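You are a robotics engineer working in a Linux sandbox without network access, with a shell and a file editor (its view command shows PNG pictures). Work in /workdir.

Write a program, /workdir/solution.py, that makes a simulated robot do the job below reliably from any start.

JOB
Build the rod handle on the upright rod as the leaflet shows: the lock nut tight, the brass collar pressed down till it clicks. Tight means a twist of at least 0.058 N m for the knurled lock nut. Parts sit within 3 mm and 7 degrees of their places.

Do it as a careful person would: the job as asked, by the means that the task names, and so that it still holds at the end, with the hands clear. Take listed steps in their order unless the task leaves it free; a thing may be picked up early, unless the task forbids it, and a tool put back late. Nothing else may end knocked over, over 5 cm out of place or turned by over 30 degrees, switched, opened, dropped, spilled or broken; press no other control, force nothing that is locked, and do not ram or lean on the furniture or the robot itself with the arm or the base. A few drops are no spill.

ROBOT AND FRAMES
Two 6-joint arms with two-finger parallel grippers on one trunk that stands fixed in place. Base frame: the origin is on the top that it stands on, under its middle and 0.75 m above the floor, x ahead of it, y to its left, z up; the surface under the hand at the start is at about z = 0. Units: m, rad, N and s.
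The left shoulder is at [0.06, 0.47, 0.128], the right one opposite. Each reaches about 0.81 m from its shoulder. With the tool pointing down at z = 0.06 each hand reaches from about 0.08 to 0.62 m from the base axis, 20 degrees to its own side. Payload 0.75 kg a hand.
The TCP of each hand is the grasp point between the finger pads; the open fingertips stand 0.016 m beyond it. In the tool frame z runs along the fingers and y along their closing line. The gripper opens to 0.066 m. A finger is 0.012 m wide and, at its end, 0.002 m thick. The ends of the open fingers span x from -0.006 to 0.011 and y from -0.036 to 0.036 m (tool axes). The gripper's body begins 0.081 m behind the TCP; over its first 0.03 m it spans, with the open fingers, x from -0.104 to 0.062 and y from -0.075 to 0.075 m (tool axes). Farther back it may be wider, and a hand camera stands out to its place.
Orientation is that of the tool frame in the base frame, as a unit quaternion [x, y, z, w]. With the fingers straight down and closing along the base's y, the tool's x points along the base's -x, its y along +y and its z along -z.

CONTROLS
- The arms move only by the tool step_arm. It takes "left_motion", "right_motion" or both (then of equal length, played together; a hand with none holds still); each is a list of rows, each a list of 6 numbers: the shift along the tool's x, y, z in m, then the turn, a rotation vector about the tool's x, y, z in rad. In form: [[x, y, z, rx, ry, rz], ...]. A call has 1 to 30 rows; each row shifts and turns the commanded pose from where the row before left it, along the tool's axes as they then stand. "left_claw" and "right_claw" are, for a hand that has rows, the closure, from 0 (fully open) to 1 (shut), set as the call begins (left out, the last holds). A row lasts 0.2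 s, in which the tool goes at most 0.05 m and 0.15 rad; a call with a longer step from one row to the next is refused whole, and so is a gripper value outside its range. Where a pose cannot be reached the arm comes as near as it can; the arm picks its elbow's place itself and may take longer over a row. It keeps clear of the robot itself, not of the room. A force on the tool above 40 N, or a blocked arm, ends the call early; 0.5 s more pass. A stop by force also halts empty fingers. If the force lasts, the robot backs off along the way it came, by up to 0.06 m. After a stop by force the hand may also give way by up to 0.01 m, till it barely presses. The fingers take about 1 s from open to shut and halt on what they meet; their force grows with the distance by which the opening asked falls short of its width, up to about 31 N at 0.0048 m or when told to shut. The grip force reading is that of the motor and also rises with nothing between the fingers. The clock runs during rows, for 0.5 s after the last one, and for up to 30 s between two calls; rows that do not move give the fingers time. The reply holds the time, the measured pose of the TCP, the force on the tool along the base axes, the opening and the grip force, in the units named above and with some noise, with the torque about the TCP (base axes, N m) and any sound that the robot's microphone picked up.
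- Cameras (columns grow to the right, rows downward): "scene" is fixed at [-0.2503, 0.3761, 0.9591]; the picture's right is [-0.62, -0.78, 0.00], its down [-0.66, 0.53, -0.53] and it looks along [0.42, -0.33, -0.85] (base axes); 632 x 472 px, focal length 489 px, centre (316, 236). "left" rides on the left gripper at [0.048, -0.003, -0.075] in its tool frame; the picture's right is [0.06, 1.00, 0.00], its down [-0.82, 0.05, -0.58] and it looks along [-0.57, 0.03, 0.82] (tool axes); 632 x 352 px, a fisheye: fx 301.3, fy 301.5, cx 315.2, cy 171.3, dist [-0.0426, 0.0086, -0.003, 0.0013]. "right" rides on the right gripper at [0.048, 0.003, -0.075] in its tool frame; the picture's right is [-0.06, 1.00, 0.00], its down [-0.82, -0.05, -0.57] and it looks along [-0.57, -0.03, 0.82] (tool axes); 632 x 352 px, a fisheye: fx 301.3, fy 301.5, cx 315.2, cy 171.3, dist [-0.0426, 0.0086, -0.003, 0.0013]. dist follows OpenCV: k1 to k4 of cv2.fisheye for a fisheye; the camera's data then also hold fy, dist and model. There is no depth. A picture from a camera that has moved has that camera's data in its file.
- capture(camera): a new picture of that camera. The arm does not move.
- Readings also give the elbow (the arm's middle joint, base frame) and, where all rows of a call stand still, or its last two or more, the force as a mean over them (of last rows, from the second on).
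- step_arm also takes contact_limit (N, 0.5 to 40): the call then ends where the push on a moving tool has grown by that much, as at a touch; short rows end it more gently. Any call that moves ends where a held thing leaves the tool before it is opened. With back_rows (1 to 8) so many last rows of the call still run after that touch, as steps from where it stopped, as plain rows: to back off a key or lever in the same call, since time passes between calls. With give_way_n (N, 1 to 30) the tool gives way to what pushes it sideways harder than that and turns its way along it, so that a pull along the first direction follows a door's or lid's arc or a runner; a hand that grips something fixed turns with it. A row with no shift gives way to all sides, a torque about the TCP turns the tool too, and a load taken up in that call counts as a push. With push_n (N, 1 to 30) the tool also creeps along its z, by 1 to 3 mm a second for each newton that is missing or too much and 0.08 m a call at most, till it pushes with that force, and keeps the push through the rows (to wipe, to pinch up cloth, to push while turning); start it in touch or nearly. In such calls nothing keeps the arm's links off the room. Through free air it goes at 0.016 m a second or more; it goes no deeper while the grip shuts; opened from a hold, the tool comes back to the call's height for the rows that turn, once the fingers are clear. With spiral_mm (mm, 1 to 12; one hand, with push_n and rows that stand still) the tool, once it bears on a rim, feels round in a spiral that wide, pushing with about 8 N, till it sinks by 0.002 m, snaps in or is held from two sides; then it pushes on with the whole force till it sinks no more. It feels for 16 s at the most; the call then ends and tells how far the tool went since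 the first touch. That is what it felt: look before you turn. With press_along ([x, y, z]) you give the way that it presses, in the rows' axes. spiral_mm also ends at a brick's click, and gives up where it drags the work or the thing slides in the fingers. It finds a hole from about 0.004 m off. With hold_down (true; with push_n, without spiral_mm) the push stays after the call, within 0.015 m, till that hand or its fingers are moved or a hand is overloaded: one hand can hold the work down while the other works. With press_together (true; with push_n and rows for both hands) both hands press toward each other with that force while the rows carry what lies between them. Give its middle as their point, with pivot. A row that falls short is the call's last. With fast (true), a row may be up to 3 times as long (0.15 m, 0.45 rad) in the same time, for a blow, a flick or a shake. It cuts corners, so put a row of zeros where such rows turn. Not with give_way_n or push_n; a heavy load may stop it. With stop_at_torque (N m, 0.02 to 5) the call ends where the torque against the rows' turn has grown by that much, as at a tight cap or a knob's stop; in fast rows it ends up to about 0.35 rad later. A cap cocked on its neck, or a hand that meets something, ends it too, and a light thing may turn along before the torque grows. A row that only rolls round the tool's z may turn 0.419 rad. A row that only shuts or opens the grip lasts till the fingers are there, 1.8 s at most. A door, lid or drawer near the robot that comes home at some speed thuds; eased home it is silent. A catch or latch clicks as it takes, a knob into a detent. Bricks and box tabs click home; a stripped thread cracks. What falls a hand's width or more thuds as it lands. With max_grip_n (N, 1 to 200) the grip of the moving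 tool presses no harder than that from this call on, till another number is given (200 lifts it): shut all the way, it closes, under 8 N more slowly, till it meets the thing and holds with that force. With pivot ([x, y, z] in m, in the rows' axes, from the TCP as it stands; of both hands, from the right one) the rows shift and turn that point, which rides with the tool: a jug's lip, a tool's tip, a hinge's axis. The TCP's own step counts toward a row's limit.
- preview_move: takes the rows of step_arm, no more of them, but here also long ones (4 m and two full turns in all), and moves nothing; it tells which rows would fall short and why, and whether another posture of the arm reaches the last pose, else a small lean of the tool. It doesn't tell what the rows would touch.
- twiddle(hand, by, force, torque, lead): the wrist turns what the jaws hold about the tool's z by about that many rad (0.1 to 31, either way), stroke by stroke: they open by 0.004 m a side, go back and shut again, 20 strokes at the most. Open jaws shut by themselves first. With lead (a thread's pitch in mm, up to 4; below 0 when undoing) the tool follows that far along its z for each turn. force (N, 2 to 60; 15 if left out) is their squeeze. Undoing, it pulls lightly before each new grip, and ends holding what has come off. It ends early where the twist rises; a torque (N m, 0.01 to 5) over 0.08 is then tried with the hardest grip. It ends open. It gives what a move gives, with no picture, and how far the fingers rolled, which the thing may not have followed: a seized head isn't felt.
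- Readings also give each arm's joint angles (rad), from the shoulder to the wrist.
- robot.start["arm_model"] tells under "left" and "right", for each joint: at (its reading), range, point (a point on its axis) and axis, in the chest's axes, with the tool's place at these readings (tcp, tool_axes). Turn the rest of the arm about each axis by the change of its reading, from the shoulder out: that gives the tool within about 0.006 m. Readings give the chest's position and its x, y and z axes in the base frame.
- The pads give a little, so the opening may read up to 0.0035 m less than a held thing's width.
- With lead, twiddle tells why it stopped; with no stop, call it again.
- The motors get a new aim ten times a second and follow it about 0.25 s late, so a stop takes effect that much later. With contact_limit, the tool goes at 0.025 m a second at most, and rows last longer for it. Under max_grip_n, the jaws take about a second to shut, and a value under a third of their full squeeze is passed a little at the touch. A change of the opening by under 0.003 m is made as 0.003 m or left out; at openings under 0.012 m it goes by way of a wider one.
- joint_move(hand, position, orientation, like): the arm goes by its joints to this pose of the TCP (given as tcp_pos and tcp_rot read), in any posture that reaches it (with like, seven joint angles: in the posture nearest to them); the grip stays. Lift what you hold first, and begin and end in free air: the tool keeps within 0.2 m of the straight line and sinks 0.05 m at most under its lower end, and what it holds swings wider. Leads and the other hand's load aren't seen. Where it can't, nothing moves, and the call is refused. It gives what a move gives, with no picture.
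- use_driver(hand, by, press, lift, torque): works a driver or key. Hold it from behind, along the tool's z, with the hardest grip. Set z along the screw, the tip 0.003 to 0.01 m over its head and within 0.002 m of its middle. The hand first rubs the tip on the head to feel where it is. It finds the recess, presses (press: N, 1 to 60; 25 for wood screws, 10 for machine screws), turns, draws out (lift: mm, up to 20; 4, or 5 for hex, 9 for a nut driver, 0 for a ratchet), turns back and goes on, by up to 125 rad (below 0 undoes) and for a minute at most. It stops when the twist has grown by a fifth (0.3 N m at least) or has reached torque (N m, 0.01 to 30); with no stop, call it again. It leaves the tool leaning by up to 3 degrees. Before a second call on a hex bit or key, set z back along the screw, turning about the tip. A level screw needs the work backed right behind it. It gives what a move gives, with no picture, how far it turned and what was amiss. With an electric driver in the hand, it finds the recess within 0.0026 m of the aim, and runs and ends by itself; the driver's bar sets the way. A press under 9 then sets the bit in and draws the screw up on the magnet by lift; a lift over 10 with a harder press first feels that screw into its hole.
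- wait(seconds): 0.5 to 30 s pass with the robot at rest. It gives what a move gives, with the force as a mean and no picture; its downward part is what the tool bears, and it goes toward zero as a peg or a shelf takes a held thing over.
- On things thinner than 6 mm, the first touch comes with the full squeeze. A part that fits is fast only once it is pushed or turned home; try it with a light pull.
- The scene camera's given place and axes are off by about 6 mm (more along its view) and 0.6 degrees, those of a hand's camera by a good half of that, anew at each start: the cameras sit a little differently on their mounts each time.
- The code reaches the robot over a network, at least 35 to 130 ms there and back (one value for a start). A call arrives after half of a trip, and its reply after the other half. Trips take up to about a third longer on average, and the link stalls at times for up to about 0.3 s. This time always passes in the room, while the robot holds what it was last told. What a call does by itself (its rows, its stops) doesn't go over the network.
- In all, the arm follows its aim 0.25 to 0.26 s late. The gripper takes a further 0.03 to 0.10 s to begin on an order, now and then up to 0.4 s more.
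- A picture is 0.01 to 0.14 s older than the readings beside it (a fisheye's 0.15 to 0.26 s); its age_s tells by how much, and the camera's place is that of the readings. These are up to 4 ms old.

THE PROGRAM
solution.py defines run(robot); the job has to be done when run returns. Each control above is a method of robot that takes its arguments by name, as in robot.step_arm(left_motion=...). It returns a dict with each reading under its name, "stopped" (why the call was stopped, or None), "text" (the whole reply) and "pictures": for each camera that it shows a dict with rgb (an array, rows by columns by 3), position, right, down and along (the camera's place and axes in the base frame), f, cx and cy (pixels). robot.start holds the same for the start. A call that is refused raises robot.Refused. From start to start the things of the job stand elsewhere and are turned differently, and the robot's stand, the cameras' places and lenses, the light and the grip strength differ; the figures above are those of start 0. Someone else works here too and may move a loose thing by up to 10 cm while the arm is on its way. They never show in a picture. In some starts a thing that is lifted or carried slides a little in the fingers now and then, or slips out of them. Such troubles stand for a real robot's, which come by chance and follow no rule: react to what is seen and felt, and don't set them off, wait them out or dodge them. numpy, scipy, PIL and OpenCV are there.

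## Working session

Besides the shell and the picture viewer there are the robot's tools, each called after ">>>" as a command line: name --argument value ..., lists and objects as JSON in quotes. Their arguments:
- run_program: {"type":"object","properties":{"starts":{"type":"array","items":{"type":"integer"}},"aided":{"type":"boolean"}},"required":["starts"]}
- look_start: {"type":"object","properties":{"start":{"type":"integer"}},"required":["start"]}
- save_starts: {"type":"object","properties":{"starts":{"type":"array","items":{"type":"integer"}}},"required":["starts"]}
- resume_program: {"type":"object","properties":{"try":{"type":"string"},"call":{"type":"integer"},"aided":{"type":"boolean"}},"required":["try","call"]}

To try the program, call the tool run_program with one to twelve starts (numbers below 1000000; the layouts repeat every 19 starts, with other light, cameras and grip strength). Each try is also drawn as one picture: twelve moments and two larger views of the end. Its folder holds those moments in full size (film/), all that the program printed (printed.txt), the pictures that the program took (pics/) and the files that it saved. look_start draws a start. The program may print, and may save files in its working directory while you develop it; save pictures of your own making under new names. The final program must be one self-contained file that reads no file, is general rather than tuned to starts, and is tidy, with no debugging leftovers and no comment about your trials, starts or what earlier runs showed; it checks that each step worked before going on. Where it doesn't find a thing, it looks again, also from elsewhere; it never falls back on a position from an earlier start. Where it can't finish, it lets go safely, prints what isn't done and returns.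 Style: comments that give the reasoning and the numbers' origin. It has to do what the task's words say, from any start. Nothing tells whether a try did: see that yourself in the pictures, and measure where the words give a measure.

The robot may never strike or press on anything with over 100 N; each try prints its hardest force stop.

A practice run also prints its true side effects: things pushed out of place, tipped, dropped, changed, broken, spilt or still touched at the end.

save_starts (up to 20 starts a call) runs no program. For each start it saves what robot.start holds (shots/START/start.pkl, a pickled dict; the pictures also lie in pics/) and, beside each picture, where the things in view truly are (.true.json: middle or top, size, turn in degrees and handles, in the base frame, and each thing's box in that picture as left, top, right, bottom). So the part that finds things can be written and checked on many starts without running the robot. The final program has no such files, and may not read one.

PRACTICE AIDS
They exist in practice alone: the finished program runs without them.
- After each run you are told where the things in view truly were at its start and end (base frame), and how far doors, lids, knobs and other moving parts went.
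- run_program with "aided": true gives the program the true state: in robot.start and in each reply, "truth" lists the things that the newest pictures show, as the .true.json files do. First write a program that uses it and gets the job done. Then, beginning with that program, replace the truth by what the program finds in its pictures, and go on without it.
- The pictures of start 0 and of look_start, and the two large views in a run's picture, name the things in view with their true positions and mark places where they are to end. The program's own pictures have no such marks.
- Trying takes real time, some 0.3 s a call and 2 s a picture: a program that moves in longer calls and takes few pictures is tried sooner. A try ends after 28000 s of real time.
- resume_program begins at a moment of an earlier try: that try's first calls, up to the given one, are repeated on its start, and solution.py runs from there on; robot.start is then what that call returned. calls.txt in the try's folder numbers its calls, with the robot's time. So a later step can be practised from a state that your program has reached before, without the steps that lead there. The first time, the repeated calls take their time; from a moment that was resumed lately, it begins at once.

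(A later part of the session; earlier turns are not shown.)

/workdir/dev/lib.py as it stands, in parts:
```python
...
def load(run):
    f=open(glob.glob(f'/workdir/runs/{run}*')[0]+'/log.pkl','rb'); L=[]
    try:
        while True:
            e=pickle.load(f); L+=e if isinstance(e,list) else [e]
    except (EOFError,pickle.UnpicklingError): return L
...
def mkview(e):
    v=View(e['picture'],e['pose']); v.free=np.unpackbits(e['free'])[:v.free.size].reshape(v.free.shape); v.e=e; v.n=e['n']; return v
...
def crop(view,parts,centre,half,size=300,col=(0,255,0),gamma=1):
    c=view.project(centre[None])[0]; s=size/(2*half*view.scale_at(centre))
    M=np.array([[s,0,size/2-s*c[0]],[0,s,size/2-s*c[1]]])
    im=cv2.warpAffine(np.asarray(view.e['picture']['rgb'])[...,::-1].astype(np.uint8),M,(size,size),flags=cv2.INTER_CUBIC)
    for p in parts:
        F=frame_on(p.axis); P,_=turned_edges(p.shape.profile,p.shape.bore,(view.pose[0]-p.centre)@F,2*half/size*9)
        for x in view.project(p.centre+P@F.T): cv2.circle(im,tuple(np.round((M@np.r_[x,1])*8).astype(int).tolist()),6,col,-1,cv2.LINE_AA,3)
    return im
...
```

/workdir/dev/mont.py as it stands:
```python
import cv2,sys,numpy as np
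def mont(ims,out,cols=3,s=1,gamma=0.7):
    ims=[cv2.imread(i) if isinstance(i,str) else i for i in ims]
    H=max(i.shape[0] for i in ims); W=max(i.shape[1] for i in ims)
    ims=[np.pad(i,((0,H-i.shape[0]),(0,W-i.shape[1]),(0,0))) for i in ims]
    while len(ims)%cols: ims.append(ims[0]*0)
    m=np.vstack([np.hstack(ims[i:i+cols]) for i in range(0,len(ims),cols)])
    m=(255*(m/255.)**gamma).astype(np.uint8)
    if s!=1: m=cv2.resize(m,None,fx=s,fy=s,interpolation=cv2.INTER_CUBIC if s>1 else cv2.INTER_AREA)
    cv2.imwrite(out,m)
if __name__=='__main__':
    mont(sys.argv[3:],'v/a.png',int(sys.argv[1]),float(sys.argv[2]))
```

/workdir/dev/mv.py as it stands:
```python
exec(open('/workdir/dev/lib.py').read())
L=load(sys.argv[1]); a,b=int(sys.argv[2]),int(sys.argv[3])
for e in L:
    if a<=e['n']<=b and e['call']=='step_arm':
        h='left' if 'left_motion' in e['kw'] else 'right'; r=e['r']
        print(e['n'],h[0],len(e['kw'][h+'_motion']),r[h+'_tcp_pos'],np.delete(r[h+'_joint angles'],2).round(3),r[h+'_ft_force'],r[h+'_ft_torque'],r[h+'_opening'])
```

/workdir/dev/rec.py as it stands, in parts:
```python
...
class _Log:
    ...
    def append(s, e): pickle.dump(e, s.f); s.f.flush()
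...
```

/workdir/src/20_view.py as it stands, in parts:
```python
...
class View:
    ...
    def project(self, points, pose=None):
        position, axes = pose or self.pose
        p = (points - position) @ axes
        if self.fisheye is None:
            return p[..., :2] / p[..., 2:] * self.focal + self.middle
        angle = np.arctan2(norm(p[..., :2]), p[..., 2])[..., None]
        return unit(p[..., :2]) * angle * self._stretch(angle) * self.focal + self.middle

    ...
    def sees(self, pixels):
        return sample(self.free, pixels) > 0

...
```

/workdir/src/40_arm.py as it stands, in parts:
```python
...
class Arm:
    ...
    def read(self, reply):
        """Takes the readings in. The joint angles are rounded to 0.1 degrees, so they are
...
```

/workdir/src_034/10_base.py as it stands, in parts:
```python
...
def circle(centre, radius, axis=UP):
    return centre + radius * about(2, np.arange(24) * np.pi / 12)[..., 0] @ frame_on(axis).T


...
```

>>> run_program --starts '[111,114,115,116,117,118,119,120]' --aided true

```text
start 111: the program ran to its end; ended at 948 s after 751 calls; force stops 0; side effects: none; picture: runs/036_start111/film.png
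truly, at the start (base frame, m): rubber butt ring middle [0.03, -0.119, 0.006], turned -136.0 degrees; pale cork ring middle [0.176, 0.012, 0.016], turned 153.0 degrees; pale cork ring middle [0.309, 0.138, 0.014], turned 149.0 degrees; dark cork ring middle [0.208, 0.178, 0.016], turned 93.0 degrees; pale cork ring middle [0.225, 0.058, 0.016], turned 170.0 degrees; dark cork ring middle [0.112, 0.145, 0.016], turned 77.0 degrees; reel seat middle [0.386, -0.119, 0.012], turned 118.0 degrees; sliding hood middle [0.165, -0.305, 0.017], turned 73.0 degrees; dark cork ring middle [0.345, 0.001, 0.006], turned -21.0 degrees; pale cork ring middle [0.082, 0.094, 0.016], turned -41.0 degrees; cork nose cone middle [0.242, -0.252, 0.02], turned 11.0 degrees; knurled lock nut middle [0.118, -0.296, 0.016], turned 159.0 degrees; brass collar middle [0.147, -0.353, 0.015], turned -4.0 degrees; steel parts dish middle [0.629, 0.5, 0.021], turned 90.0 degrees; leaflet middle [0.511, -0.354, 0.133], turned -87.0 degrees; rod stand middle [0.183, -0.1, 0.125], turned -90.0 degrees
truly, at the end (base frame, m): rubber butt ring middle [0.183, -0.1, 0.042], turned -60.0 degrees; pale cork ring middle [0.183, -0.1, 0.092], turned 108.0 degrees; pale cork ring middle [0.183, -0.1, 0.196], turned 29.0 degrees; dark cork ring middle [0.183, -0.1, 0.105], turned 180.0 degrees; pale cork ring middle [0.183, -0.1, 0.054], turned 147.0 degrees; dark cork ring middle [0.183, -0.1, 0.184], turned 156.0 degrees; reel seat middle [0.183, -0.1, 0.144], turned -158.0 degrees; sliding hood middle [0.183, -0.1, 0.156], turned 9.0 degrees; dark cork ring middle [0.183, -0.1, 0.08], turned -10.0 degrees; pale cork ring middle [0.183, -0.1, 0.067], turned -36.0 degrees; cork nose cone middle [0.183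, -0.1, 0.213], turned -35.0 degrees; knurled lock nut middle [0.183, -0.1, 0.169], turned 90.0 degrees; brass collar middle [0.183, -0.1, 0.228], turned -109.0 degrees; leaflet middle [0.511, -0.354, 0.133], turned -87.0 degrees
The handle is built.

start 114: the program ran to its end; ended at 1050 s after 795 calls; force stops 0; side effects: none; picture: runs/036_start114/film.png
truly, at the start (base frame, m): rubber butt ring middle [0.204, 0.209, 0.016], turned -93.0 degrees; pale cork ring middle [0.196, 0.264, 0.016], turned -17.0 degrees; pale cork ring middle [0.265, 0.243, 0.016], turned -12.0 degrees; dark cork ring middle [0.077, 0.219, 0.016], turned 7.0 degrees; pale cork ring middle [0.308, -0.031, 0.014], turned -124.0 degrees; dark cork ring middle [0.023, 0.284, 0.006], turned 138.0 degrees; reel seat middle [0.334, -0.203, 0.021], turned -90.0 degrees; sliding hood middle [0.116, -0.209, 0.017], turned 39.0 degrees; dark cork ring middle [0.281, 0.124, 0.016], turned 39.0 degrees; pale cork ring middle [0.019, 0.198, 0.006], turned -40.0 degrees; cork nose cone middle [0.311, -0.093, 0.016], turned 156.0 degrees; knurled lock nut middle [0.057, -0.151, 0.012], turned 176.0 degrees; brass collar middle [0.035, -0.202, 0.005], turned 33.0 degrees; rod stand middle [0.183, 0.0, 0.125], turned -90.0 degrees; rod work board middle [0.183, 0.0, 0.008], turned -90.0 degrees; leaflet middle [0.461, -0.266, 0.133], turned -86.0 degrees
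truly, at the end (base frame, m): rubber butt ring middle [0.183, 0.001, 0.042], turned -23.0 degrees; pale cork ring middle [0.183, 0.001, 0.067], turned 52.0 degrees; pale cork ring middle [0.183, 0.001, 0.054], turned 58.0 degrees; dark cork ring middle [0.183, 0.001, 0.105], turned 112.0 degrees; pale cork ring middle [0.183, 0.001, 0.196], turned -33.0 degrees; dark cork ring middle [0.183, 0.001, 0.184], turned -64.0 degrees; reel seat middle [0.183, 0.001, 0.144], turned 23.0 degrees; sliding hood middle [0.182, 0.001, 0.156], turned -31.0 degrees; dark cork ring middle [0.183, 0.001, 0.08], turned 75.0 degrees; pale cork ring middle [0.183, 0.001, 0.092], turned 173.0 degrees; cork nose cone middle [0.183, 0.001, 0.213], turned -88.0 degrees; knurled lock nut middle [0.183, 0.001, 0.169], turned 86.0 degrees; brass collar middle [0.183, 0.001, 0.228], turned 175.0 degrees; leaflet middle [0.461, -0.266, 0.133], turned -86.0 degrees; paint box middle [0.449, -0.69, 0.008], turned -175.0 degrees
The handle is built.

start 115: the program ran to its end; ended at 1382 s after 1043 calls; force stops 0; side effects: none; picture: runs/036_start115/film.png
truly, at the start (base frame, m): rubber butt ring middle [0.101, 0.233, 0.016], turned -26.0 degrees; pale cork ring middle [0.055, 0.12, 0.013], turned 31.0 degrees; pale cork ring middle [0.342, 0.314, 0.006], turned -86.0 degrees; dark cork ring middle [0.207, 0.247, 0.016], turned -88.0 degrees; pale cork ring middle [0.209, -0.156, 0.016], turned -63.0 degrees; dark cork ring middle [0.021, 0.205, 0.006], turned 45.0 degrees; reel seat middle [0.225, -0.251, 0.043], turned 108.0 degrees; sliding hood middle [0.169, -0.244, 0.017], turned -2.0 degrees; dark cork ring middle [0.272, 0.07, 0.016], turned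 -110.0 degrees; pale cork ring middle [0.085, 0.326, 0.006], turned 10.0 degrees; cork nose cone middle [0.31, -0.056, 0.017], turned 29.0 degrees; knurled lock nut middle [0.065, -0.232, 0.016], turned 106.0 degrees; brass collar middle [0.12, -0.252, 0.015], turned -118.0 degrees; rod stand middle [0.183, 0.0, 0.125], turned -90.0 degrees; rod work board middle [0.183, 0.0, 0.008], turned -90.0 degrees; leaflet middle [0.471, -0.282, 0.133], turned -87.0 degrees
truly, at the end (base frame, m): rubber butt ring middle [0.183, 0.0, 0.042], turned 97.0 degrees; pale cork ring middle [0.183, 0.0, 0.067], turned 82.0 degrees; pale cork ring middle [0.183, 0.0, 0.054], turned -40.0 degrees; dark cork ring middle [0.183, 0.0, 0.105], turned -24.0 degrees; pale cork ring middle [0.183, -0.001, 0.092], turned 48.0 degrees; dark cork ring middle [0.183, -0.001, 0.184], turned -110.0 degrees; reel seat middle [0.183, -0.001, 0.144], turned 75.0 degrees; sliding hood middle [0.183, -0.001, 0.156], turned -66.0 degrees; dark cork ring middle [0.183, -0.001, 0.079], turned -74.0 degrees; pale cork ring middle [0.183, -0.001, 0.196], turned -156.0 degrees; cork nose cone middle [0.183, 0.0, 0.213], turned 129.0 degrees; knurled lock nut middle [0.183, -0.001, 0.169], turned 23.0 degrees; brass collar middle [0.183, 0.0, 0.228], turned 154.0 degrees; leaflet middle [0.471, -0.282, 0.133], turned -87.0 degrees; paint box middle [0.449, -0.69, 0.008], turned -175.0 degrees
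Trying again: no cork nose cone is to be seen
The handle is built.

start 116: the program ran to its end; ended at 1053 s after 782 calls; force stops 0; side effects: none; picture: runs/036_start116/film.png
truly, at the start (base frame, m): rubber butt ring middle [0.039, 0.327, 0.006], turned 87.0 degrees; pale cork ring middle [0.109, 0.16, 0.016], turned -84.0 degrees; pale cork ring middle [0.316, 0.246, 0.012], turned 43.0 degrees; dark cork ring middle [0.201, -0.116, 0.016], turned 32.0 degrees; pale cork ring middle [0.275, 0.089, 0.016], turned -50.0 degrees; dark cork ring middle [0.179, 0.154, 0.016], turned -23.0 degrees; reel seat middle [0.281, -0.006, 0.043], turned 151.0 degrees; sliding hood middle [0.103, -0.275, 0.017], turned -11.0 degrees; dark cork ring middle [0.334, 0.156, 0.006], turned -47.0 degrees; pale cork ring middle [0.031, 0.226, 0.006], turned 161.0 degrees; cork nose cone middle [0.274, -0.14, 0.02], turned 144.0 degrees; knurled lock nut middle [0.141, -0.202, 0.016], turned 14.0 degrees; brass collar middle [0.186, -0.226, 0.015], turned -95.0 degrees; rod stand middle [0.183, 0.0, 0.125], turned -90.0 degrees; rod work board middle [0.183, 0.0, 0.008], turned -90.0 degrees; leaflet middle [0.483, -0.265, 0.133], turned -85.0 degrees
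truly, at the end (base frame, m): rubber butt ring middle [0.183, 0.0, 0.042], turned -106.0 degrees; pale cork ring middle [0.183, 0.0, 0.067], turned -12.0 degrees; pale cork ring middle [0.183, 0.0, 0.197], turned -28.0 degrees; dark cork ring middle [0.183, 0.0, 0.08], turned -31.0 degrees; pale cork ring middle [0.183, 0.0, 0.054], turned -20.0 degrees; dark cork ring middle [0.183, 0.0, 0.184], turned 34.0 degrees; reel seat middle [0.183, 0.0, 0.145], turned 179.0 degrees; sliding hood middle [0.183, 0.0, 0.156], turned -86.0 degrees; dark cork ring middle [0.183, 0.0, 0.105], turned -16.0 degrees; pale cork ring middle [0.183, 0.0, 0.092], turned -2.0 degrees; cork nose cone middle [0.183, 0.0, 0.213], turned 139.0 degrees; knurled lock nut middle [0.183, 0.0, 0.169], turned 114.0 degrees; brass collar middle [0.183, 0.0, 0.228], turned -168.0 degrees; leaflet middle [0.483, -0.265, 0.133], turned -85.0 degrees; paint box middle [0.449, -0.69, 0.008], turned -175.0 degrees
The handle is built.

start 117: the program ran to its end; ended at 1003 s after 807 calls; force stops 0; side effects: none; picture: runs/036_start117/film.png
truly, at the start (base frame, m): rubber butt ring middle [0.137, 0.237, 0.016], turned -94.0 degrees; pale cork ring middle [0.027, -0.16, 0.006], turned 101.0 degrees; pale cork ring middle [0.312, 0.183, 0.012], turned 17.0 degrees; dark cork ring middle [0.085, 0.204, 0.016], turned -156.0 degrees; pale cork ring middle [0.333, 0.124, 0.006], turned -177.0 degrees; dark cork ring middle [0.116, 0.134, 0.016], turned 0.0 degrees; reel seat middle [0.253, -0.112, 0.043], turned -143.0 degrees; sliding hood middle [0.205, -0.267, 0.017], turned 57.0 degrees; dark cork ring middle [0.281, 0.008, 0.016], turned 148.0 degrees; pale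 cork ring middle [0.033, 0.326, 0.006], turned 41.0 degrees; cork nose cone middle [0.277, -0.183, 0.02], turned 100.0 degrees; knurled lock nut middle [0.139, -0.193, 0.016], turned 79.0 degrees; brass collar middle [0.022, -0.233, 0.005], turned 103.0 degrees; leaflet middle [0.483, -0.293, 0.133], turned -80.0 degrees; paint box middle [0.449, -0.69, 0.008], turned -175.0 degrees; art brush middle [0.629, -0.705, 0.126], turned -172.0 degrees
truly, at the end (base frame, m): rubber butt ring middle [0.182, 0.0, 0.042], turned -5.0 degrees; pale cork ring middle [0.182, 0.0, 0.067], turned -148.0 degrees; pale cork ring middle [0.182, 0.001, 0.196], turned -91.0 degrees; dark cork ring middle [0.182, 0.0, 0.184], turned -122.0 degrees; pale cork ring middle [0.183, 0.0, 0.054], turned -155.0 degrees; dark cork ring middle [0.182, 0.001, 0.105], turned 76.0 degrees; reel seat middle [0.182, 0.001, 0.144], turned -118.0 degrees; sliding hood middle [0.182, 0.0, 0.156], turned -22.0 degrees; dark cork ring middle [0.182, 0.0, 0.08], turned 166.0 degrees; pale cork ring middle [0.182, 0.001, 0.092], turned -141.0 degrees; cork nose cone middle [0.183, 0.0, 0.213], turned 94.0 degrees; knurled lock nut middle [0.182, 0.001, 0.169], turned -60.0 degrees; brass collar middle [0.182, 0.0, 0.228], turned -93.0 degrees; leaflet middle [0.483, -0.293, 0.133], turned -80.0 degrees; paint box middle [0.449, -0.69, 0.008], turned -175.0 degrees
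The handle is built.

start 118: the program ran to its end; ended at 952 s after 750 calls; force stops 0; side effects: none; picture: runs/036_start118/film.png
truly, at the start (base frame, m): rubber butt ring middle [0.098, 0.135, 0.016], turned -134.0 degrees; pale cork ring middle [0.076, 0.033, 0.016], turned -172.0 degrees; pale cork ring middle [0.223, 0.139, 0.016], turned 20.0 degrees; dark cork ring middle [0.163, 0.095, 0.016], turned -90.0 degrees; pale cork ring middle [0.308, 0.165, 0.014], turned -119.0 degrees; dark cork ring middle [0.019, 0.133, 0.006], turned 2.0 degrees; reel seat middle [0.289, -0.178, 0.043], turned 136.0 degrees; sliding hood middle [0.179, -0.367, 0.017], turned -34.0 degrees; dark cork ring middle [0.258, 0.063, 0.016], turned 6.0 degrees; pale cork ring middle [0.205, 0.029, 0.016], turned -171.0 degrees; cork nose cone middle [0.234, -0.206, 0.02], turned 8.0 degrees; knurled lock nut middle [0.14, -0.245, 0.016], turned -115.0 degrees; brass collar middle [0.148, 0.014, 0.015], turned 71.0 degrees; rod stand middle [0.183, -0.1, 0.125], turned -90.0 degrees; rod work board middle [0.183, -0.1, 0.008], turned -90.0 degrees; leaflet middle [0.43, -0.349, 0.133], turned -89.0 degrees
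truly, at the end (base frame, m): rubber butt ring middle [0.183, -0.1, 0.042], turned -103.0 degrees; pale cork ring middle [0.183, -0.1, 0.092], turned -109.0 degrees; pale cork ring middle [0.183, -0.1, 0.067], turned 47.0 degrees; dark cork ring middle [0.183, -0.1, 0.105], turned -18.0 degrees; pale cork ring middle [0.183, -0.1, 0.197], turned 123.0 degrees; dark cork ring middle [0.183, -0.1, 0.184], turned 22.0 degrees; reel seat middle [0.183, -0.101, 0.145], turned 161.0 degrees; sliding hood middle [0.184, -0.101, 0.156], turned -141.0 degrees; dark cork ring middle [0.183, -0.1, 0.08], turned 37.0 degrees; pale cork ring middle [0.183, -0.1, 0.054], turned -133.0 degrees; cork nose cone middle [0.183, -0.1, 0.213], turned 4.0 degrees; knurled lock nut middle [0.183, -0.101, 0.169], turned 153.0 degrees; brass collar middle [0.183, -0.1, 0.228], turned 108.0 degrees; leaflet middle [0.43, -0.349, 0.133], turned -89.0 degrees
Trying again: the dark cork ring is not in its place
The handle is built.

start 119: the program ran to its end; ended at 988 s after 792 calls; force stops 0; side effects: none; picture: runs/036_start119/film.png
truly, at the start (base frame, m): rubber butt ring middle [0.189, 0.22, 0.016], turned -126.0 degrees; pale cork ring middle [0.119, 0.092, 0.016], turned -108.0 degrees; pale cork ring middle [0.342, 0.103, 0.006], turned -121.0 degrees; dark cork ring middle [0.087, 0.276, 0.006], turned -19.0 degrees; pale cork ring middle [0.31, 0.254, 0.006], turned -153.0 degrees; dark cork ring middle [0.034, 0.167, 0.006], turned -135.0 degrees; reel seat middle [0.297, -0.194, 0.043], turned 83.0 degrees; sliding hood middle [0.053, -0.235, 0.013], turned -54.0 degrees; dark cork ring middle [0.247, 0.078, 0.016], turned -12.0 degrees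; pale cork ring middle [0.144, 0.15, 0.016], turned -17.0 degrees; cork nose cone middle [0.225, -0.151, 0.02], turned 162.0 degrees; knurled lock nut middle [0.168, -0.238, 0.016], turned 150.0 degrees; brass collar middle [0.1, -0.323, 0.015], turned -133.0 degrees; rod stand middle [0.183, -0.05, 0.125], turned -90.0 degrees; rod work board middle [0.183, -0.05, 0.008], turned -90.0 degrees; leaflet middle [0.511, -0.306, 0.133], turned -97.0 degrees
truly, at the end (base frame, m): rubber butt ring middle [0.183, -0.05, 0.042], turned -40.0 degrees; pale cork ring middle [0.183, -0.05, 0.092], turned -38.0 degrees; pale cork ring middle [0.183, -0.05, 0.054], turned -95.0 degrees; dark cork ring middle [0.183, -0.05, 0.105], turned 52.0 degrees; pale cork ring middle [0.183, -0.05, 0.067], turned -104.0 degrees; dark cork ring middle [0.183, -0.05, 0.184], turned -110.0 degrees; reel seat middle [0.183, -0.05, 0.144], turned 66.0 degrees; sliding hood middle [0.183, -0.049, 0.156], turned -117.0 degrees; dark cork ring middle [0.183, -0.05, 0.08], turned -12.0 degrees; pale cork ring middle [0.183, -0.05, 0.196], turned 76.0 degrees; cork nose cone middle [0.183, -0.05, 0.213], turned 105.0 degrees; knurled lock nut middle [0.183, -0.05, 0.169], turned 8.0 degrees; brass collar middle [0.183, -0.05, 0.228], turned 101.0 degrees; leaflet middle [0.511, -0.306, 0.133], turned -97.0 degrees; paint box middle [0.449, -0.74, 0.008], turned -175.0 degrees
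Trying again: the dark cork ring is no longer where it was
The handle is built.

start 120: the program ran to its end; ended at 1555 s after 1051 calls; force stops 1, the hardest at 50 N; side effects: none; picture: runs/036_start120/film.png
truly, at the start (base frame, m): rubber butt ring middle [0.109, 0.178, 0.016], turned -52.0 degrees; pale cork ring middle [0.021, 0.174, 0.006], turned 57.0 degrees; pale cork ring middle [0.253, 0.264, 0.016], turned 38.0 degrees; dark cork ring middle [0.093, 0.278, 0.016], turned -60.0 degrees; pale cork ring middle [0.31, 0.082, 0.013], turned 30.0 degrees; dark cork ring middle [0.021, 0.24, 0.006], turned -147.0 degrees; reel seat middle [0.321, 0.017, 0.033], turned 113.0 degrees; sliding hood middle [0.177, -0.174, 0.017], turned 76.0 degrees; dark cork ring middle [0.264, 0.185, 0.016], turned 59.0 degrees; pale cork ring middle [0.026, 0.319, 0.006], turned 157.0 degrees; cork nose cone middle [0.312, -0.235, 0.016], turned 148.0 degrees; knurled lock nut middle [0.189, -0.268, 0.016], turned 52.0 degrees; leaflet middle [0.503, -0.24, 0.133], turned -79.0 degrees; paint box middle [0.449, -0.69, 0.008], turned -175.0 degrees; tall glass middle [0.651, -0.701, 0.075], turned 90.0 degrees; steel parts dish middle [0.629, 0.6, 0.021], turned 90.0 degrees
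truly, at the end (base frame, m): rubber butt ring middle [0.183, -0.001, 0.042], turned -40.0 degrees; pale cork ring middle [0.183, -0.001, 0.196], turned -71.0 degrees; pale cork ring middle [0.183, -0.001, 0.054], turned 109.0 degrees; dark cork ring middle [0.183, -0.001, 0.105], turned 128.0 degrees; pale cork ring middle [0.183, -0.001, 0.092], turned -83.0 degrees; dark cork ring middle [0.183, -0.001, 0.184], turned 32.0 degrees; reel seat middle [0.183, -0.001, 0.144], turned 131.0 degrees; sliding hood middle [0.182, -0.001, 0.156], turned -4.0 degrees; dark cork ring middle [0.183, -0.001, 0.08], turned 116.0 degrees; pale cork ring middle [0.183, -0.001, 0.067], turned -1.0 degrees; cork nose cone middle [0.182, -0.001, 0.213], turned -95.0 degrees; knurled lock nut middle [0.183, -0.001, 0.169], turned -57.0 degrees; brass collar middle [0.183, -0.001, 0.228], turned -40.0 degrees; leaflet middle [0.503, -0.24, 0.133], turned -79.0 degrees; paint box middle [0.449, -0.69, 0.008], turned -175.0 degrees
Trying again: stopped in row 1 (left hand): the force on the tool passed its limit at 50 N (the readings are from after the stop); the commanded pose is now the measured one
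Trying again: no pale cork ring is to be seen
The handle is built.
```

```bash
cd /workdir; echo == 120; grep -n "TROUBLE" runs/036_start120/debug.txt; n=$(grep -n "TROUBLE" runs/036_start120/debug.txt | head -1 | cut -d: -f1); sed -n "$((n-22)),$((n+12))p" runs/036_start120/debug.txt | cut -c1-210; sed -n "$n,\$p" runs/036_start120/debug.txt | grep "stock\|SINGLED\|plan\|Trouble:\|CHECKP" | cut -c1-220 | head -70 | grep -v "plan"
```

```text
== 120
107:[170 242s 468r] TROUBLE Traceback (most recent call last):
954:[752 1086s 2570r] TROUBLE Traceback (most recent call last):
[144 207s 395r]       foot [  0.3   0.2 234.7] [6.2, -13.0, 5.2]
[145 208s 396r]       foot [  0.   -0.3 230.6] [7.9, -12.6, 4.2]
[146 208s 398r]       foot [  0.1   0.2 227.7] [3.2, -1.3, 5.4]
[147 209s 400r]       foot [  0.2  -0.1 223.9] [-0.2, -2.0, 6.8]
[149 210s 404r]    look left matches 165 corr [-0.2  0.1  0.3] [-0.    0.01  0.03]
[149 210s 404r]    measure moved 0.1 lean 45 op 27.9 pale [  0.4   0.1 228.1] tilt 0.3 score 0.68 err [0.4 0.1 0.1] true tilt 0 yaw 110.0
[150 216s 420r]       foot [ 0.3 -0.6 51.3] [-0.1, -1.4, 6.1]
[155 222s 432r]    look left matches 246 corr [-0.   0.8 -0.6] [-0.03 -0.03 -0.11]
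[155 222s 432r] on rod [(0.77, 0), (0.76, 0), (0.75, 0), (0.32, 10), (0.31, 13), (0.31, 12), (0.2, 5), (0.15, 79)]
[155 222s 432r] STACK pale (np.float64(-0.4), np.float64(0.77)) [('pale', array([ 0.,  0., 54.]), 0, [0.048, 0.061])]
[155 222s 432r] CHECKPOINT 4 ('pale', np.float64(0.048))
[155 222s 432r]    plan pale [0.1269 0.0826 0.0137] ('left', np.float64(-3.1), array([ 0.21,  0.  , -0.98]), array([ 1.1,  0.4,  1.7, -0.2,  1. , -2. ]))
[155 222s 432r]    plan pale [-0.1577  0.3181  0.0067] ('left', np.float64(-1.9), array([ 0.15,  0.69, -0.71]), array([ 1.8,  0.2,  2.3,  0.1,  1.4, -0. ]))
[158 227s 441r]    look left matches 14 corr [-0.  -0.1  0.5] [-0.03  0.    0.  ]
[161 230s 448r]    look left matches 21 corr [-0.6  0.2  0.1] [ 0.01  0.05 -0.02]
[161 230s 449r]    stock [('pale', 1.76)] 10
[161 230s 449r]    SINGLED pale [-158.1  318.8    6.4] tilt 0.0 score 1.76 err [-1.1 -0.2  0.4] true tilt 0 yaw 157.0
[161 230s 449r]    plan pale [-0.1581  0.3188  0.0064] ('left', np.float64(-1.9), array([ 0.06,  0.7 , -0.71]), array([1.7, 0.2, 2.3, 0.1, 1.4, 0. ]))
[164 236s 458r]    look left matches 11 corr [0.  0.2 0. ] [ 0.01 -0.    0.01]
[166 238s 460r]    settle  0.2 [-0.1  0.5 -1.7]
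[168 240s 465r]    look left matches 9 corr [0.  0.4 0. ] [ 0.02 -0.    0.03]
[170 242s 468r]    >> step_arm ['stops so far: 1, the hardest at 50 N', 'stopped in row 1 (left hand): the force on the tool passed its limit at 50 N (the readings are from after the stop); the commanded pose i
[170 242s 468r] TROUBLE Traceback (most recent call last):
  File "solution.py", line 1714, in persist
    return step(*arguments)
  File "solution.py", line 1577, in put_on
    arm = self.take(part or self.single_out(kind))
  File "solution.py", line 1411, in take
    missed_by = arm.settle(pose, tip, np.array(within))
  File "solution.py", line 1816, in g
    r = f(self, *a, **k); after(self, r, *a, **k); return r
  File "solution.py", line 982, in settle
    self.follow([self.joints + step * min(0.8, 0.005 / norm(now[:3] * within))])
    ~~~~~~~~~~~^^^^^^^^^^^^^^^^^^^^^^^^^^^^^^^^^^^^^^^^^^^^^^^^^^^^^^^^^^^^^^^^^
  File "solution.py", line 1816, in g
<run_path>.Trouble: stopped in row 1 (left hand): the force on the tool passed its limit at 50 N (the readings are from after the stop); the commanded pose is now the measured one
[178 254s 491r]    stock [('pale', 1.8)] 10
[178 254s 491r]    SINGLED pale [-158.   318.8    6.4] tilt 0.0 score 1.80 err [-1.  -0.2  0.4] true tilt 0 yaw 157.0
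[211 301s 597r] CHECKPOINT 5 ('pale', np.float64(0.060700000000000004))
[217 310s 613r]    stock [('dark', 1.51)] 9
[217 310s 613r]    SINGLED dark [ 81.3 185.1  16.5] tilt 0.0 score 1.51 err [0.3 0.1 0.5] true tilt 0 yaw 59.0
[251 352s 702r] CHECKPOINT 6 ('dark', np.float64(0.0734))
[257 359s 717r]    stock [('pale', 1.44), ('seat', 1.39)] 8
[257 359s 717r]    SINGLED pale [126.9  82.7  13.2] tilt 30.9 score 1.44 err [-0.1 -0.3  0.2] true tilt 32 yaw 29.0
[290 409s 819r] CHECKPOINT 7 ('pale', np.float64(0.08610000000000001))
[296 416s 829r]    stock [('dark', 1.72)] 7
[296 416s 829r]    SINGLED dark [-90.4 278.   16.4] tilt 0.0 score 1.72 err [-0.4 -0.   0.4] true tilt 0 yaw -60.0
[334 466s 907r] CHECKPOINT 8 ('dark', np.float64(0.09880000000000001))
[340 474s 917r]    stock [('seat', 1.61)] 6
[340 474s 917r]    SINGLED seat [138.2  16.6  32.4] tilt 0.0 score 1.61 err [ 0.2 -0.4 -0.6] true tilt 0 yaw 113.0
[385 532s 1019r] CHECKPOINT 9 ('seat', np.float64(0.11150000000000002))
[393 551s 1038r]    stock [('hood', 1.61)] 5
[393 551s 1038r]    SINGLED hood [  -5.7 -173.7   17.1] tilt 0.0 score 1.61 err [0.3 0.3 0.1] true tilt 0 yaw 76.0
[443 612s 1142r] CHECKPOINT 10 ('hood', np.float64(0.14950000000000002))
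[450 628s 1159r]    stock [('nut', 1.55)] 4
[450 628s 1159r]    SINGLED nut [   5.9 -268.1   15. ] tilt 0.0 score 1.55 err [-0.1 -0.1 -1. ] true tilt 0 yaw 52.0
[497 678s 1255r] CHECKPOINT 11 ('nut', np.float64(0.16350000000000003))
[590 844s 2148r] CHECKPOINT 12 (np.float64(0.16350000000000003),)
[597 863s 2177r]    stock [('dark', 1.57)] 3
[597 863s 2177r]    SINGLED dark [-161.7  239.9    7.9] tilt 0.0 score 1.57 err [ 0.3 -1.1  1.9] true tilt 0 yaw -147.0
[638 915s 2291r] CHECKPOINT 13 ('dark', np.float64(0.17750000000000002))
[694 980s 2415r]    stock [('cone', 1.5), ('collar', 1.61)] 2
[752 1086s 2570r]    stock [('cone', 1.46), ('collar', 1.58)] 2
<run_path>.Trouble: no pale cork ring is to be seen
[810 1174s 2716r]    stock [('cone', 1.48), ('collar', 1.58)] 2
[870 1278s 2899r]    stock [('cone', 1.48), ('collar', 1.55), ('pale', 1.19)] 3
[880 1318s 2957r]    stock [] 2
[889 1339s 2989r]    stock [('pale', 1.12)] 3
[889 1339s 2989r]    SINGLED pale [-162.1  174.3    8.5] tilt 0.0 score 1.12 err [-0.1 -0.7  2.5] true tilt 0 yaw 57.0
[930 1393s 3114r] CHECKPOINT 14 ('pale', np.float64(0.1902))
[938 1407s 3139r]    stock [('pale', 1.27)] 2
[944 1416s 3157r]    stock [('cone', 1.45)] 2
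[944 1416s 3157r]    SINGLED cone [ 129.3 -234.4   15.9] tilt 30.9 score 1.45 err [ 0.3 -0.4 -0.1] true tilt 30 yaw 151.0
[987 1473s 3290r] CHECKPOINT 15 ('cone', np.float64(0.2029))
[993 1480s 3307r]    stock [('collar', 1.68)] 1
[993 1480s 3307r]    SINGLED collar [ -91.9 -254.8   15.5] tilt 0.0 score 1.68 err [0.1 0.2 0.5] true tilt 0 yaw 27.0
[1027 1518s 3400r] CHECKPOINT 16 ('collar', np.float64(0.2229))
[1048 1548s 3484r] CHECKPOINT 17 (np.float64(0.2229),)
```

```bash
cd /workdir; echo == 115; sed -n '/CHECKPOINT 14/,/CHECKPOINT 15/p' runs/036_start115/debug.txt | grep "stock\|SINGLED\|plan\|Trouble:\|CHECKP" | cut -c1-200; grep -m1 stock runs/036_start115/debug.txt; echo == 118;  n=$(grep -n "TROUBLE" runs/036_start118/debug.txt | head -1 | cut -d: -f1); sed -n "$((n-22)),$((n+14))p" runs/036_start118/debug.txt | cut -c1-190
```

```text
== 115
[679 914s 2280r] CHECKPOINT 14 ('pale', np.float64(0.1902))
[679 914s 2280r]    plan cone [ 0.1273 -0.0563  0.0172] ('right', np.float64(-3.2), array([ 0.09, -0.  , -1.  ]), array([ 1.1,  0.5,  1.5, -0.2,  1.1, -2. ]))
[688 928s 2303r]    stock [('pale', 1.29)] 2
[694 935s 2317r]    stock [('pale', 1.24)] 2
[754 1004s 2432r]    stock [('cone', 1.52), ('collar', 1.6)] 2
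[754 1004s 2432r]    plan cone [ 0.1277 -0.055   0.0177] ('right', np.float64(-3.2), array([ 0.11, -0.  , -0.99]), array([ 1.1,  0.5,  1.5, -0.2,  1.1, -2. ]))
[760 1019s 2452r]    stock [('pale', 1.28)] 2
[766 1026s 2464r]    stock [('pale', 1.23)] 2
[827 1114s 2595r]    stock [('cone', 1.4), ('collar', 1.41)] 2
[827 1114s 2595r]    plan cone [ 0.1279 -0.0549  0.0171] ('right', np.float64(-3.2), array([ 0.12, -0.  , -0.99]), array([ 1.1,  0.5,  1.5, -0.2,  1.1, -2. ]))
[833 1131s 2617r]    stock [('pale', 1.24)] 2
[839 1138s 2632r]    stock [('pale', 1.21)] 2
<run_path>.Trouble: no cork nose cone is to be seen
[899 1207s 2770r]    stock [('cone', 1.48), ('collar', 1.6)] 2
[899 1207s 2770r]    plan cone [ 0.1277 -0.0551  0.0179] ('right', np.float64(-3.2), array([ 0.1 ,  0.  , -0.99]), array([ 1.1,  0.5,  1.5, -0.2,  1.1, -2. ]))
[905 1222s 2791r]    stock [('pale', 1.27)] 2
[911 1229s 2806r]    stock [('cone', 1.45)] 2
[911 1229s 2806r]    SINGLED cone [127.5 -54.5  16.1] tilt 38.8 score 1.45 err [-0.5  0.5 -0.9] true tilt 37 yaw 22.0
[911 1229s 2806r]    plan cone [ 0.1275 -0.0545  0.0161] ('right', np.float64(-3.2), array([ 0.11, -0.  , -0.99]), array([ 1.1,  0.5,  1.5, -0.2,  1.1, -2. ]))
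[972 1299s 3006r] CHECKPOINT 15 ('cone', np.float64(0.2029))
[58 71s 201r]    stock [('dark', 1.7), ('rubber', 1.67), ('pale', 1.58), ('dark', 1.73), ('pale', 1.64), ('pale', 1.73), ('hood', 1.63), ('seat', 1.55), ('cone', 1.49), ('dark', 1.73), ('pale', 1.7), ('collar', 1.54), ('nut', 1.49)] 13
== 118
[288 366s 760r]    look left matches 61 corr [ 0.6 -0.   0.7] [-0.1   0.07  0.04]
[289 368s 762r]    settle  0.0 [ 0.  -0.3  0.6]
[293 372s 778r]    look left matches 130 corr [1.2 0.4 0.3] [-0.19  0.13  0.04]
[293 372s 778r]    measure moved 0.7 lean 45 op 28.7 dark [-18.3 193.3  56.9] tilt 0.3 score 0.80 err [ 0.7  0.3 -0.1] true tilt 0 yaw -90.0
[296 376s 787r]    look left matches 193 corr [1.  0.3 0.2] [0.01 0.11 0.02]
[296 376s 787r]    measure moved 0.1 lean 45 op 28.7 dark [ 13.7  39.8 263.8] tilt 0.6 score 0.83 err [-0.3  0.8 -0.2] true tilt 1 yaw -20.0
[299 378s 791r]    look left matches 172 corr [0.2 0.2 0.3] [-0.   -0.   -0.01]
[299 378s 791r]    measure moved 0.0 lean 45 op 28.7 dark [  6.9  24.  262.2] tilt 0.8 score 0.80 err [-0.1  0.   0.2] true tilt 1 yaw -19.0
[300 380s 793r]       foot [ -0.6   0.  245.4] [-6.2, 18.6, -8.2]
[301 380s 795r]       foot [  0.8  -0.9 241.1] [-1.6, 2.6, 1.6]
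[302 381s 796r]       foot [  0.    0.6 240.5] [1.2, -3.9, 0.5]
[302 381s 796r]    settle  1.6 [ 0.   0.6 -1.5]
[303 382s 797r]       foot [  0.   -0.1 236.7] [7.3, -15.7, 6.9]
[304 383s 799r]       foot [  0.1  -0.2 235.2] [7.5, -18.1, 8.3]
[305 384s 800r]       foot [ -0.2   0.1 229.7] [3.4, -4.1, 6.3]
[306 384s 802r]       foot [ -0.   -0.1 224.9] [0.6, -2.8, 7.3]
[308 385s 808r]    look left matches 169 corr [-0.   0.2  0.2] [-0.04  0.01  0.01]
[308 385s 808r]    measure moved 0.0 lean 45 op 28.7 dark [ -0.3  -0.1 230.7] tilt 0.2 score 0.82 err [-0.3 -0.1 -0.3] true tilt 0 yaw -20.0
[309 389s 820r]       foot [  0.7   0.6 104.6] [1.4, -6.6, 6.8]
[314 397s 830r]    look left matches 236 corr [-0.   0.2 -1. ] [ 0.05  0.2  -0.  ]
[314 397s 830r] on rod [(0.62, 76), (0.62, -2), (0.61, -2), (0.6, -1), (0.6, -2), (0.27, 11), (0.25, 11), (0.18, 58)]
[314 397s 830r] STACK dark (np.float64(76.1), np.float64(0.62)) [('dark', array([  0.,   0., 105.]), 0, [0.099, 0.111])]
[314 397s 830r] TROUBLE Traceback (most recent call last):
  File "solution.py", line 1714, in persist
    return step(*arguments)
  File "solution.py", line 1582, in put_on
    raise Trouble(f'the {SHAPES[kind].name} is not in its place')
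<run_path>.Trouble: the dark cork ring is not in its place

[319 408s 839r]    look right matches 257 corr [ 0.  -0.8 -1.1] [-0.07 -0.1  -0.08]
[319 408s 839r] on rod [(0.74, -1), (0.73, -1), (0.72, -1), (0.37, 78), (0.29, 12), (0.27, 13), (0.26, 75), (0.2, 9)]
[319 408s 839r] STACK dark (np.float64(-0.8), np.float64(0.74)) [('dark', array([  0.,   0., 105.]), 0, [0.099, 0.111])]
[319 408s 839r] CHECKPOINT 8 ('dark', np.float64(0.09880000000000001))
[319 408s 839r]    plan seat [ 0.106  -0.0781  0.0435] ('right', np.float64(-3.4), array([ 0.05,  0.71, -0.71]), array([ 0.6, -0. ,  2.4,  1.3,  0.6,  1.2]))
[322 412s 844r]    look right matches 124 corr [ 0.4  0.1 -0.2] [ 0.03  0.05 -0.05]
[325 414s 849r]    look right matches 123 corr [ 0.4 -0.1 -0.4] [-0.06  0.05 -0.  ]
[325 414s 851r]    stock [('seat', 1.38), ('cone', 1.51)] 7
```

```bash
cd /workdir; cat > dev/t1.py <<'E'
exec(open('dev/lib.py').read())
def views(run,ns): return [mkview(e) for e in load(run) if e['call']=='view' and e['n'] in ns]
ims=[]
V=views('036_start120',list(range(0,32))+list(range(875,890)))
c=np.array([-0.162,0.174,0.006])
for v in V:
    if v.sees(v.project(circle(c,0.02))).mean()>0.8: ims.append(crop(v,[],c,0.05,210)); print(v.n)
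ims=ims[-6:]
V=views('036_start120',range(932,945)); c=np.array([0.129,-0.235,0.016])
ims+=[crop(v,[],c,0.04,210) for v in V]
V=views('036_start115',list(range(680,695))+list(range(755,767))); c=np.array([0.127,-0.056,0.017])
ims+=[crop(v,[],c,0.04,210) for v in V]
ims+=[0*ims[0]]*(-len(ims)%6)
V=views('036_start120',[164,168])
top=np.hstack([np.asarray(v.e['picture']['rgb'])[...,::-1] for v in V])[:,:1260]
cv2.imwrite('v/a.png',np.vstack([np.hstack(ims[i:i+6]) for i in range(0,len(ims),6)]+[top]))
E
python3 dev/t1.py; python3 dev/mv.py 036_start120 162 190 | cut -c1-220;  sed -n '/^\[178 /,/^\[195 /p' runs/036_start120/debug.txt | head -20 | cut -c1-200
```

```text
21
24
27
876
880
884
889
162 l 8 [0.0218, 0.3168, 0.0615] [1.696 0.124 2.267 0.094 1.559 0.028] [1.7, 10.0, 1.8] [0.24, -0.01, 0.08] 0.0439
165 l 5 [0.0201, 0.3189, 0.0354] [1.702 0.194 2.295 0.099 1.463 0.016] [0.2, -2.7, 6.0] [0.36, -0.06, -0.11] 0.0439
166 l 1 [0.0198, 0.3167, 0.0339] [1.702 0.204 2.286 0.099 1.459 0.016] [0.9, 9.9, 4.1] [0.25, 0.09, 0.0] 0.0439
169 l 3 [0.0196, 0.318, 0.0227] [1.702 0.234 2.297 0.103 1.417 0.019] [-1.2, 4.0, 33.9] [-4.6, 0.07, -0.03] 0.0439
170 l 1 [0.0199, 0.3174, 0.0206] [1.702 0.229 2.306 0.103 1.4   0.017] [-1.2, 3.3, 0.1] [-1.35, 0.04, 0.12] 0.0439
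171 l 5 [0.0199, 0.3175, 0.0211] [1.702 0.229 2.304 0.103 1.401 0.017] [0.4, 3.9, 0.6] [-0.4, 0.05, 0.03] 0.0439
172 l 5 [0.0192, 0.3172, 0.0609] [1.702 0.117 2.272 0.103 1.55  0.026] [-0.6, 2.0, -9.9] [-0.43, 0.04, 0.07] 0.0439
173 l 17 [0.0774, 0.3137, 0.1251] [ 0.724 -0.194  2.44   0.56   1.655  0.49 ] [7.0, -8.6, -3.4] [-0.09, -0.43, 0.09] 0.066
176 l 6 [0.0521, 0.2972, 0.0773] [1.122 0.087 2.318 0.424 1.571 0.3  ] [-2.7, 7.8, 2.5] [0.28, 0.29, 0.0] 0.066
179 l 15 [0.0183, 0.3246, 0.0611] [ 2.044  0.089  2.311 -0.147  1.529 -0.209] [-0.4, -1.4, 3.2] [-0.35, 0.29, 0.06] 0.0439
182 l 5 [0.0186, 0.325, 0.0356] [ 2.04   0.162  2.332 -0.147  1.436 -0.195] [-1.7, -1.8, 6.0] [0.32, -0.24, -0.05] 0.0439
185 l 4 [0.0189, 0.3231, 0.017] [ 2.042  0.22   2.339 -0.155  1.367 -0.176] [-1.3, -2.8, 6.7] [0.36, -0.14, 0.04] 0.0439
186 l 1 [0.0179, 0.3238, 0.016] [ 2.046  0.222  2.34  -0.152  1.361 -0.175] [-1.0, -3.9, 5.7] [0.28, -0.19, -0.07] 0.0439
187 l 5 [0.0179, 0.3239, 0.0156] [ 2.046  0.222  2.342 -0.152  1.36  -0.175] [-1.8, -4.8, 7.1] [0.09, -0.04, -0.01] 0.0279
188 l 5 [0.017, 0.3221, 0.0591] [ 2.046  0.089  2.309 -0.147  1.518 -0.211] [-0.5, 1.2, -9.7] [-0.35, 0.27, 0.04] 0.0279
[178 254s 489r]    look left matches 18 corr [-0.6  0.1  0. ] [0.   0.05 0.  ]
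[178 254s 491r]    stock [('pale', 1.8)] 10
[178 254s 491r]    SINGLED pale [-158.   318.8    6.4] tilt 0.0 score 1.80 err [-1.  -0.2  0.4] true tilt 0 yaw 157.0
[178 254s 491r]    plan pale [-0.158   0.3188  0.0064] ('left', np.float64(-3.9), array([ 0.49,  0.51, -0.71]), array([ 2. ,  0.2,  2.3, -0.1,  1.4, -0.2]))
[179 260s 497r]    >> step_arm ['stops so far: 1, the hardest at 50 N']
[180 261s 498r]    >> wait ['stops so far: 1, the hardest at 50 N']
[181 261s 501r]    look left matches 68 corr [ 0.3  0.1 -0.4] [0.05 0.05 0.02]
[182 263s 503r]    >> step_arm ['stops so far: 1, the hardest at 50 N']
[182 263s 503r]    settle  0.0 [0.8 1.1 1.4]
[183 264s 504r]    >> wait ['stops so far: 1, the hardest at 50 N']
[184 264s 507r]    look left matches 38 corr [ 0.   0.  -0.2] [0.01 0.03 0.01]
[185 266s 509r]    >> step_arm ['stops so far: 1, the hardest at 50 N']
[186 267s 510r]    >> step_arm ['stops so far: 1, the hardest at 50 N']
[186 267s 510r]    settle  0.1 [-0.3 -0.  -0.2]
[187 269s 514r]    >> step_arm ['stops so far: 1, the hardest at 50 N']
[188 271s 517r]    >> step_arm ['stops so far: 1, the hardest at 50 N']
[189 272s 519r]    >> wait ['stops so far: 1, the hardest at 50 N']
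[190 272s 521r]    look left matches 77 corr [ 0.3  0.3 -0.1] [ 0.05  0.02 -0.02]
[190 272s 521r]    measure moved 0.6 lean 45 op 27.9 pale [-157.1  316.9   50.4] tilt 0.3 score 0.73 err [ 0.9 -0.1 -0.6] true tilt 0 yaw 156.0
[191 278s 532r]    >> step_arm ['stops so far: 1, the hardest at 50 N']
```

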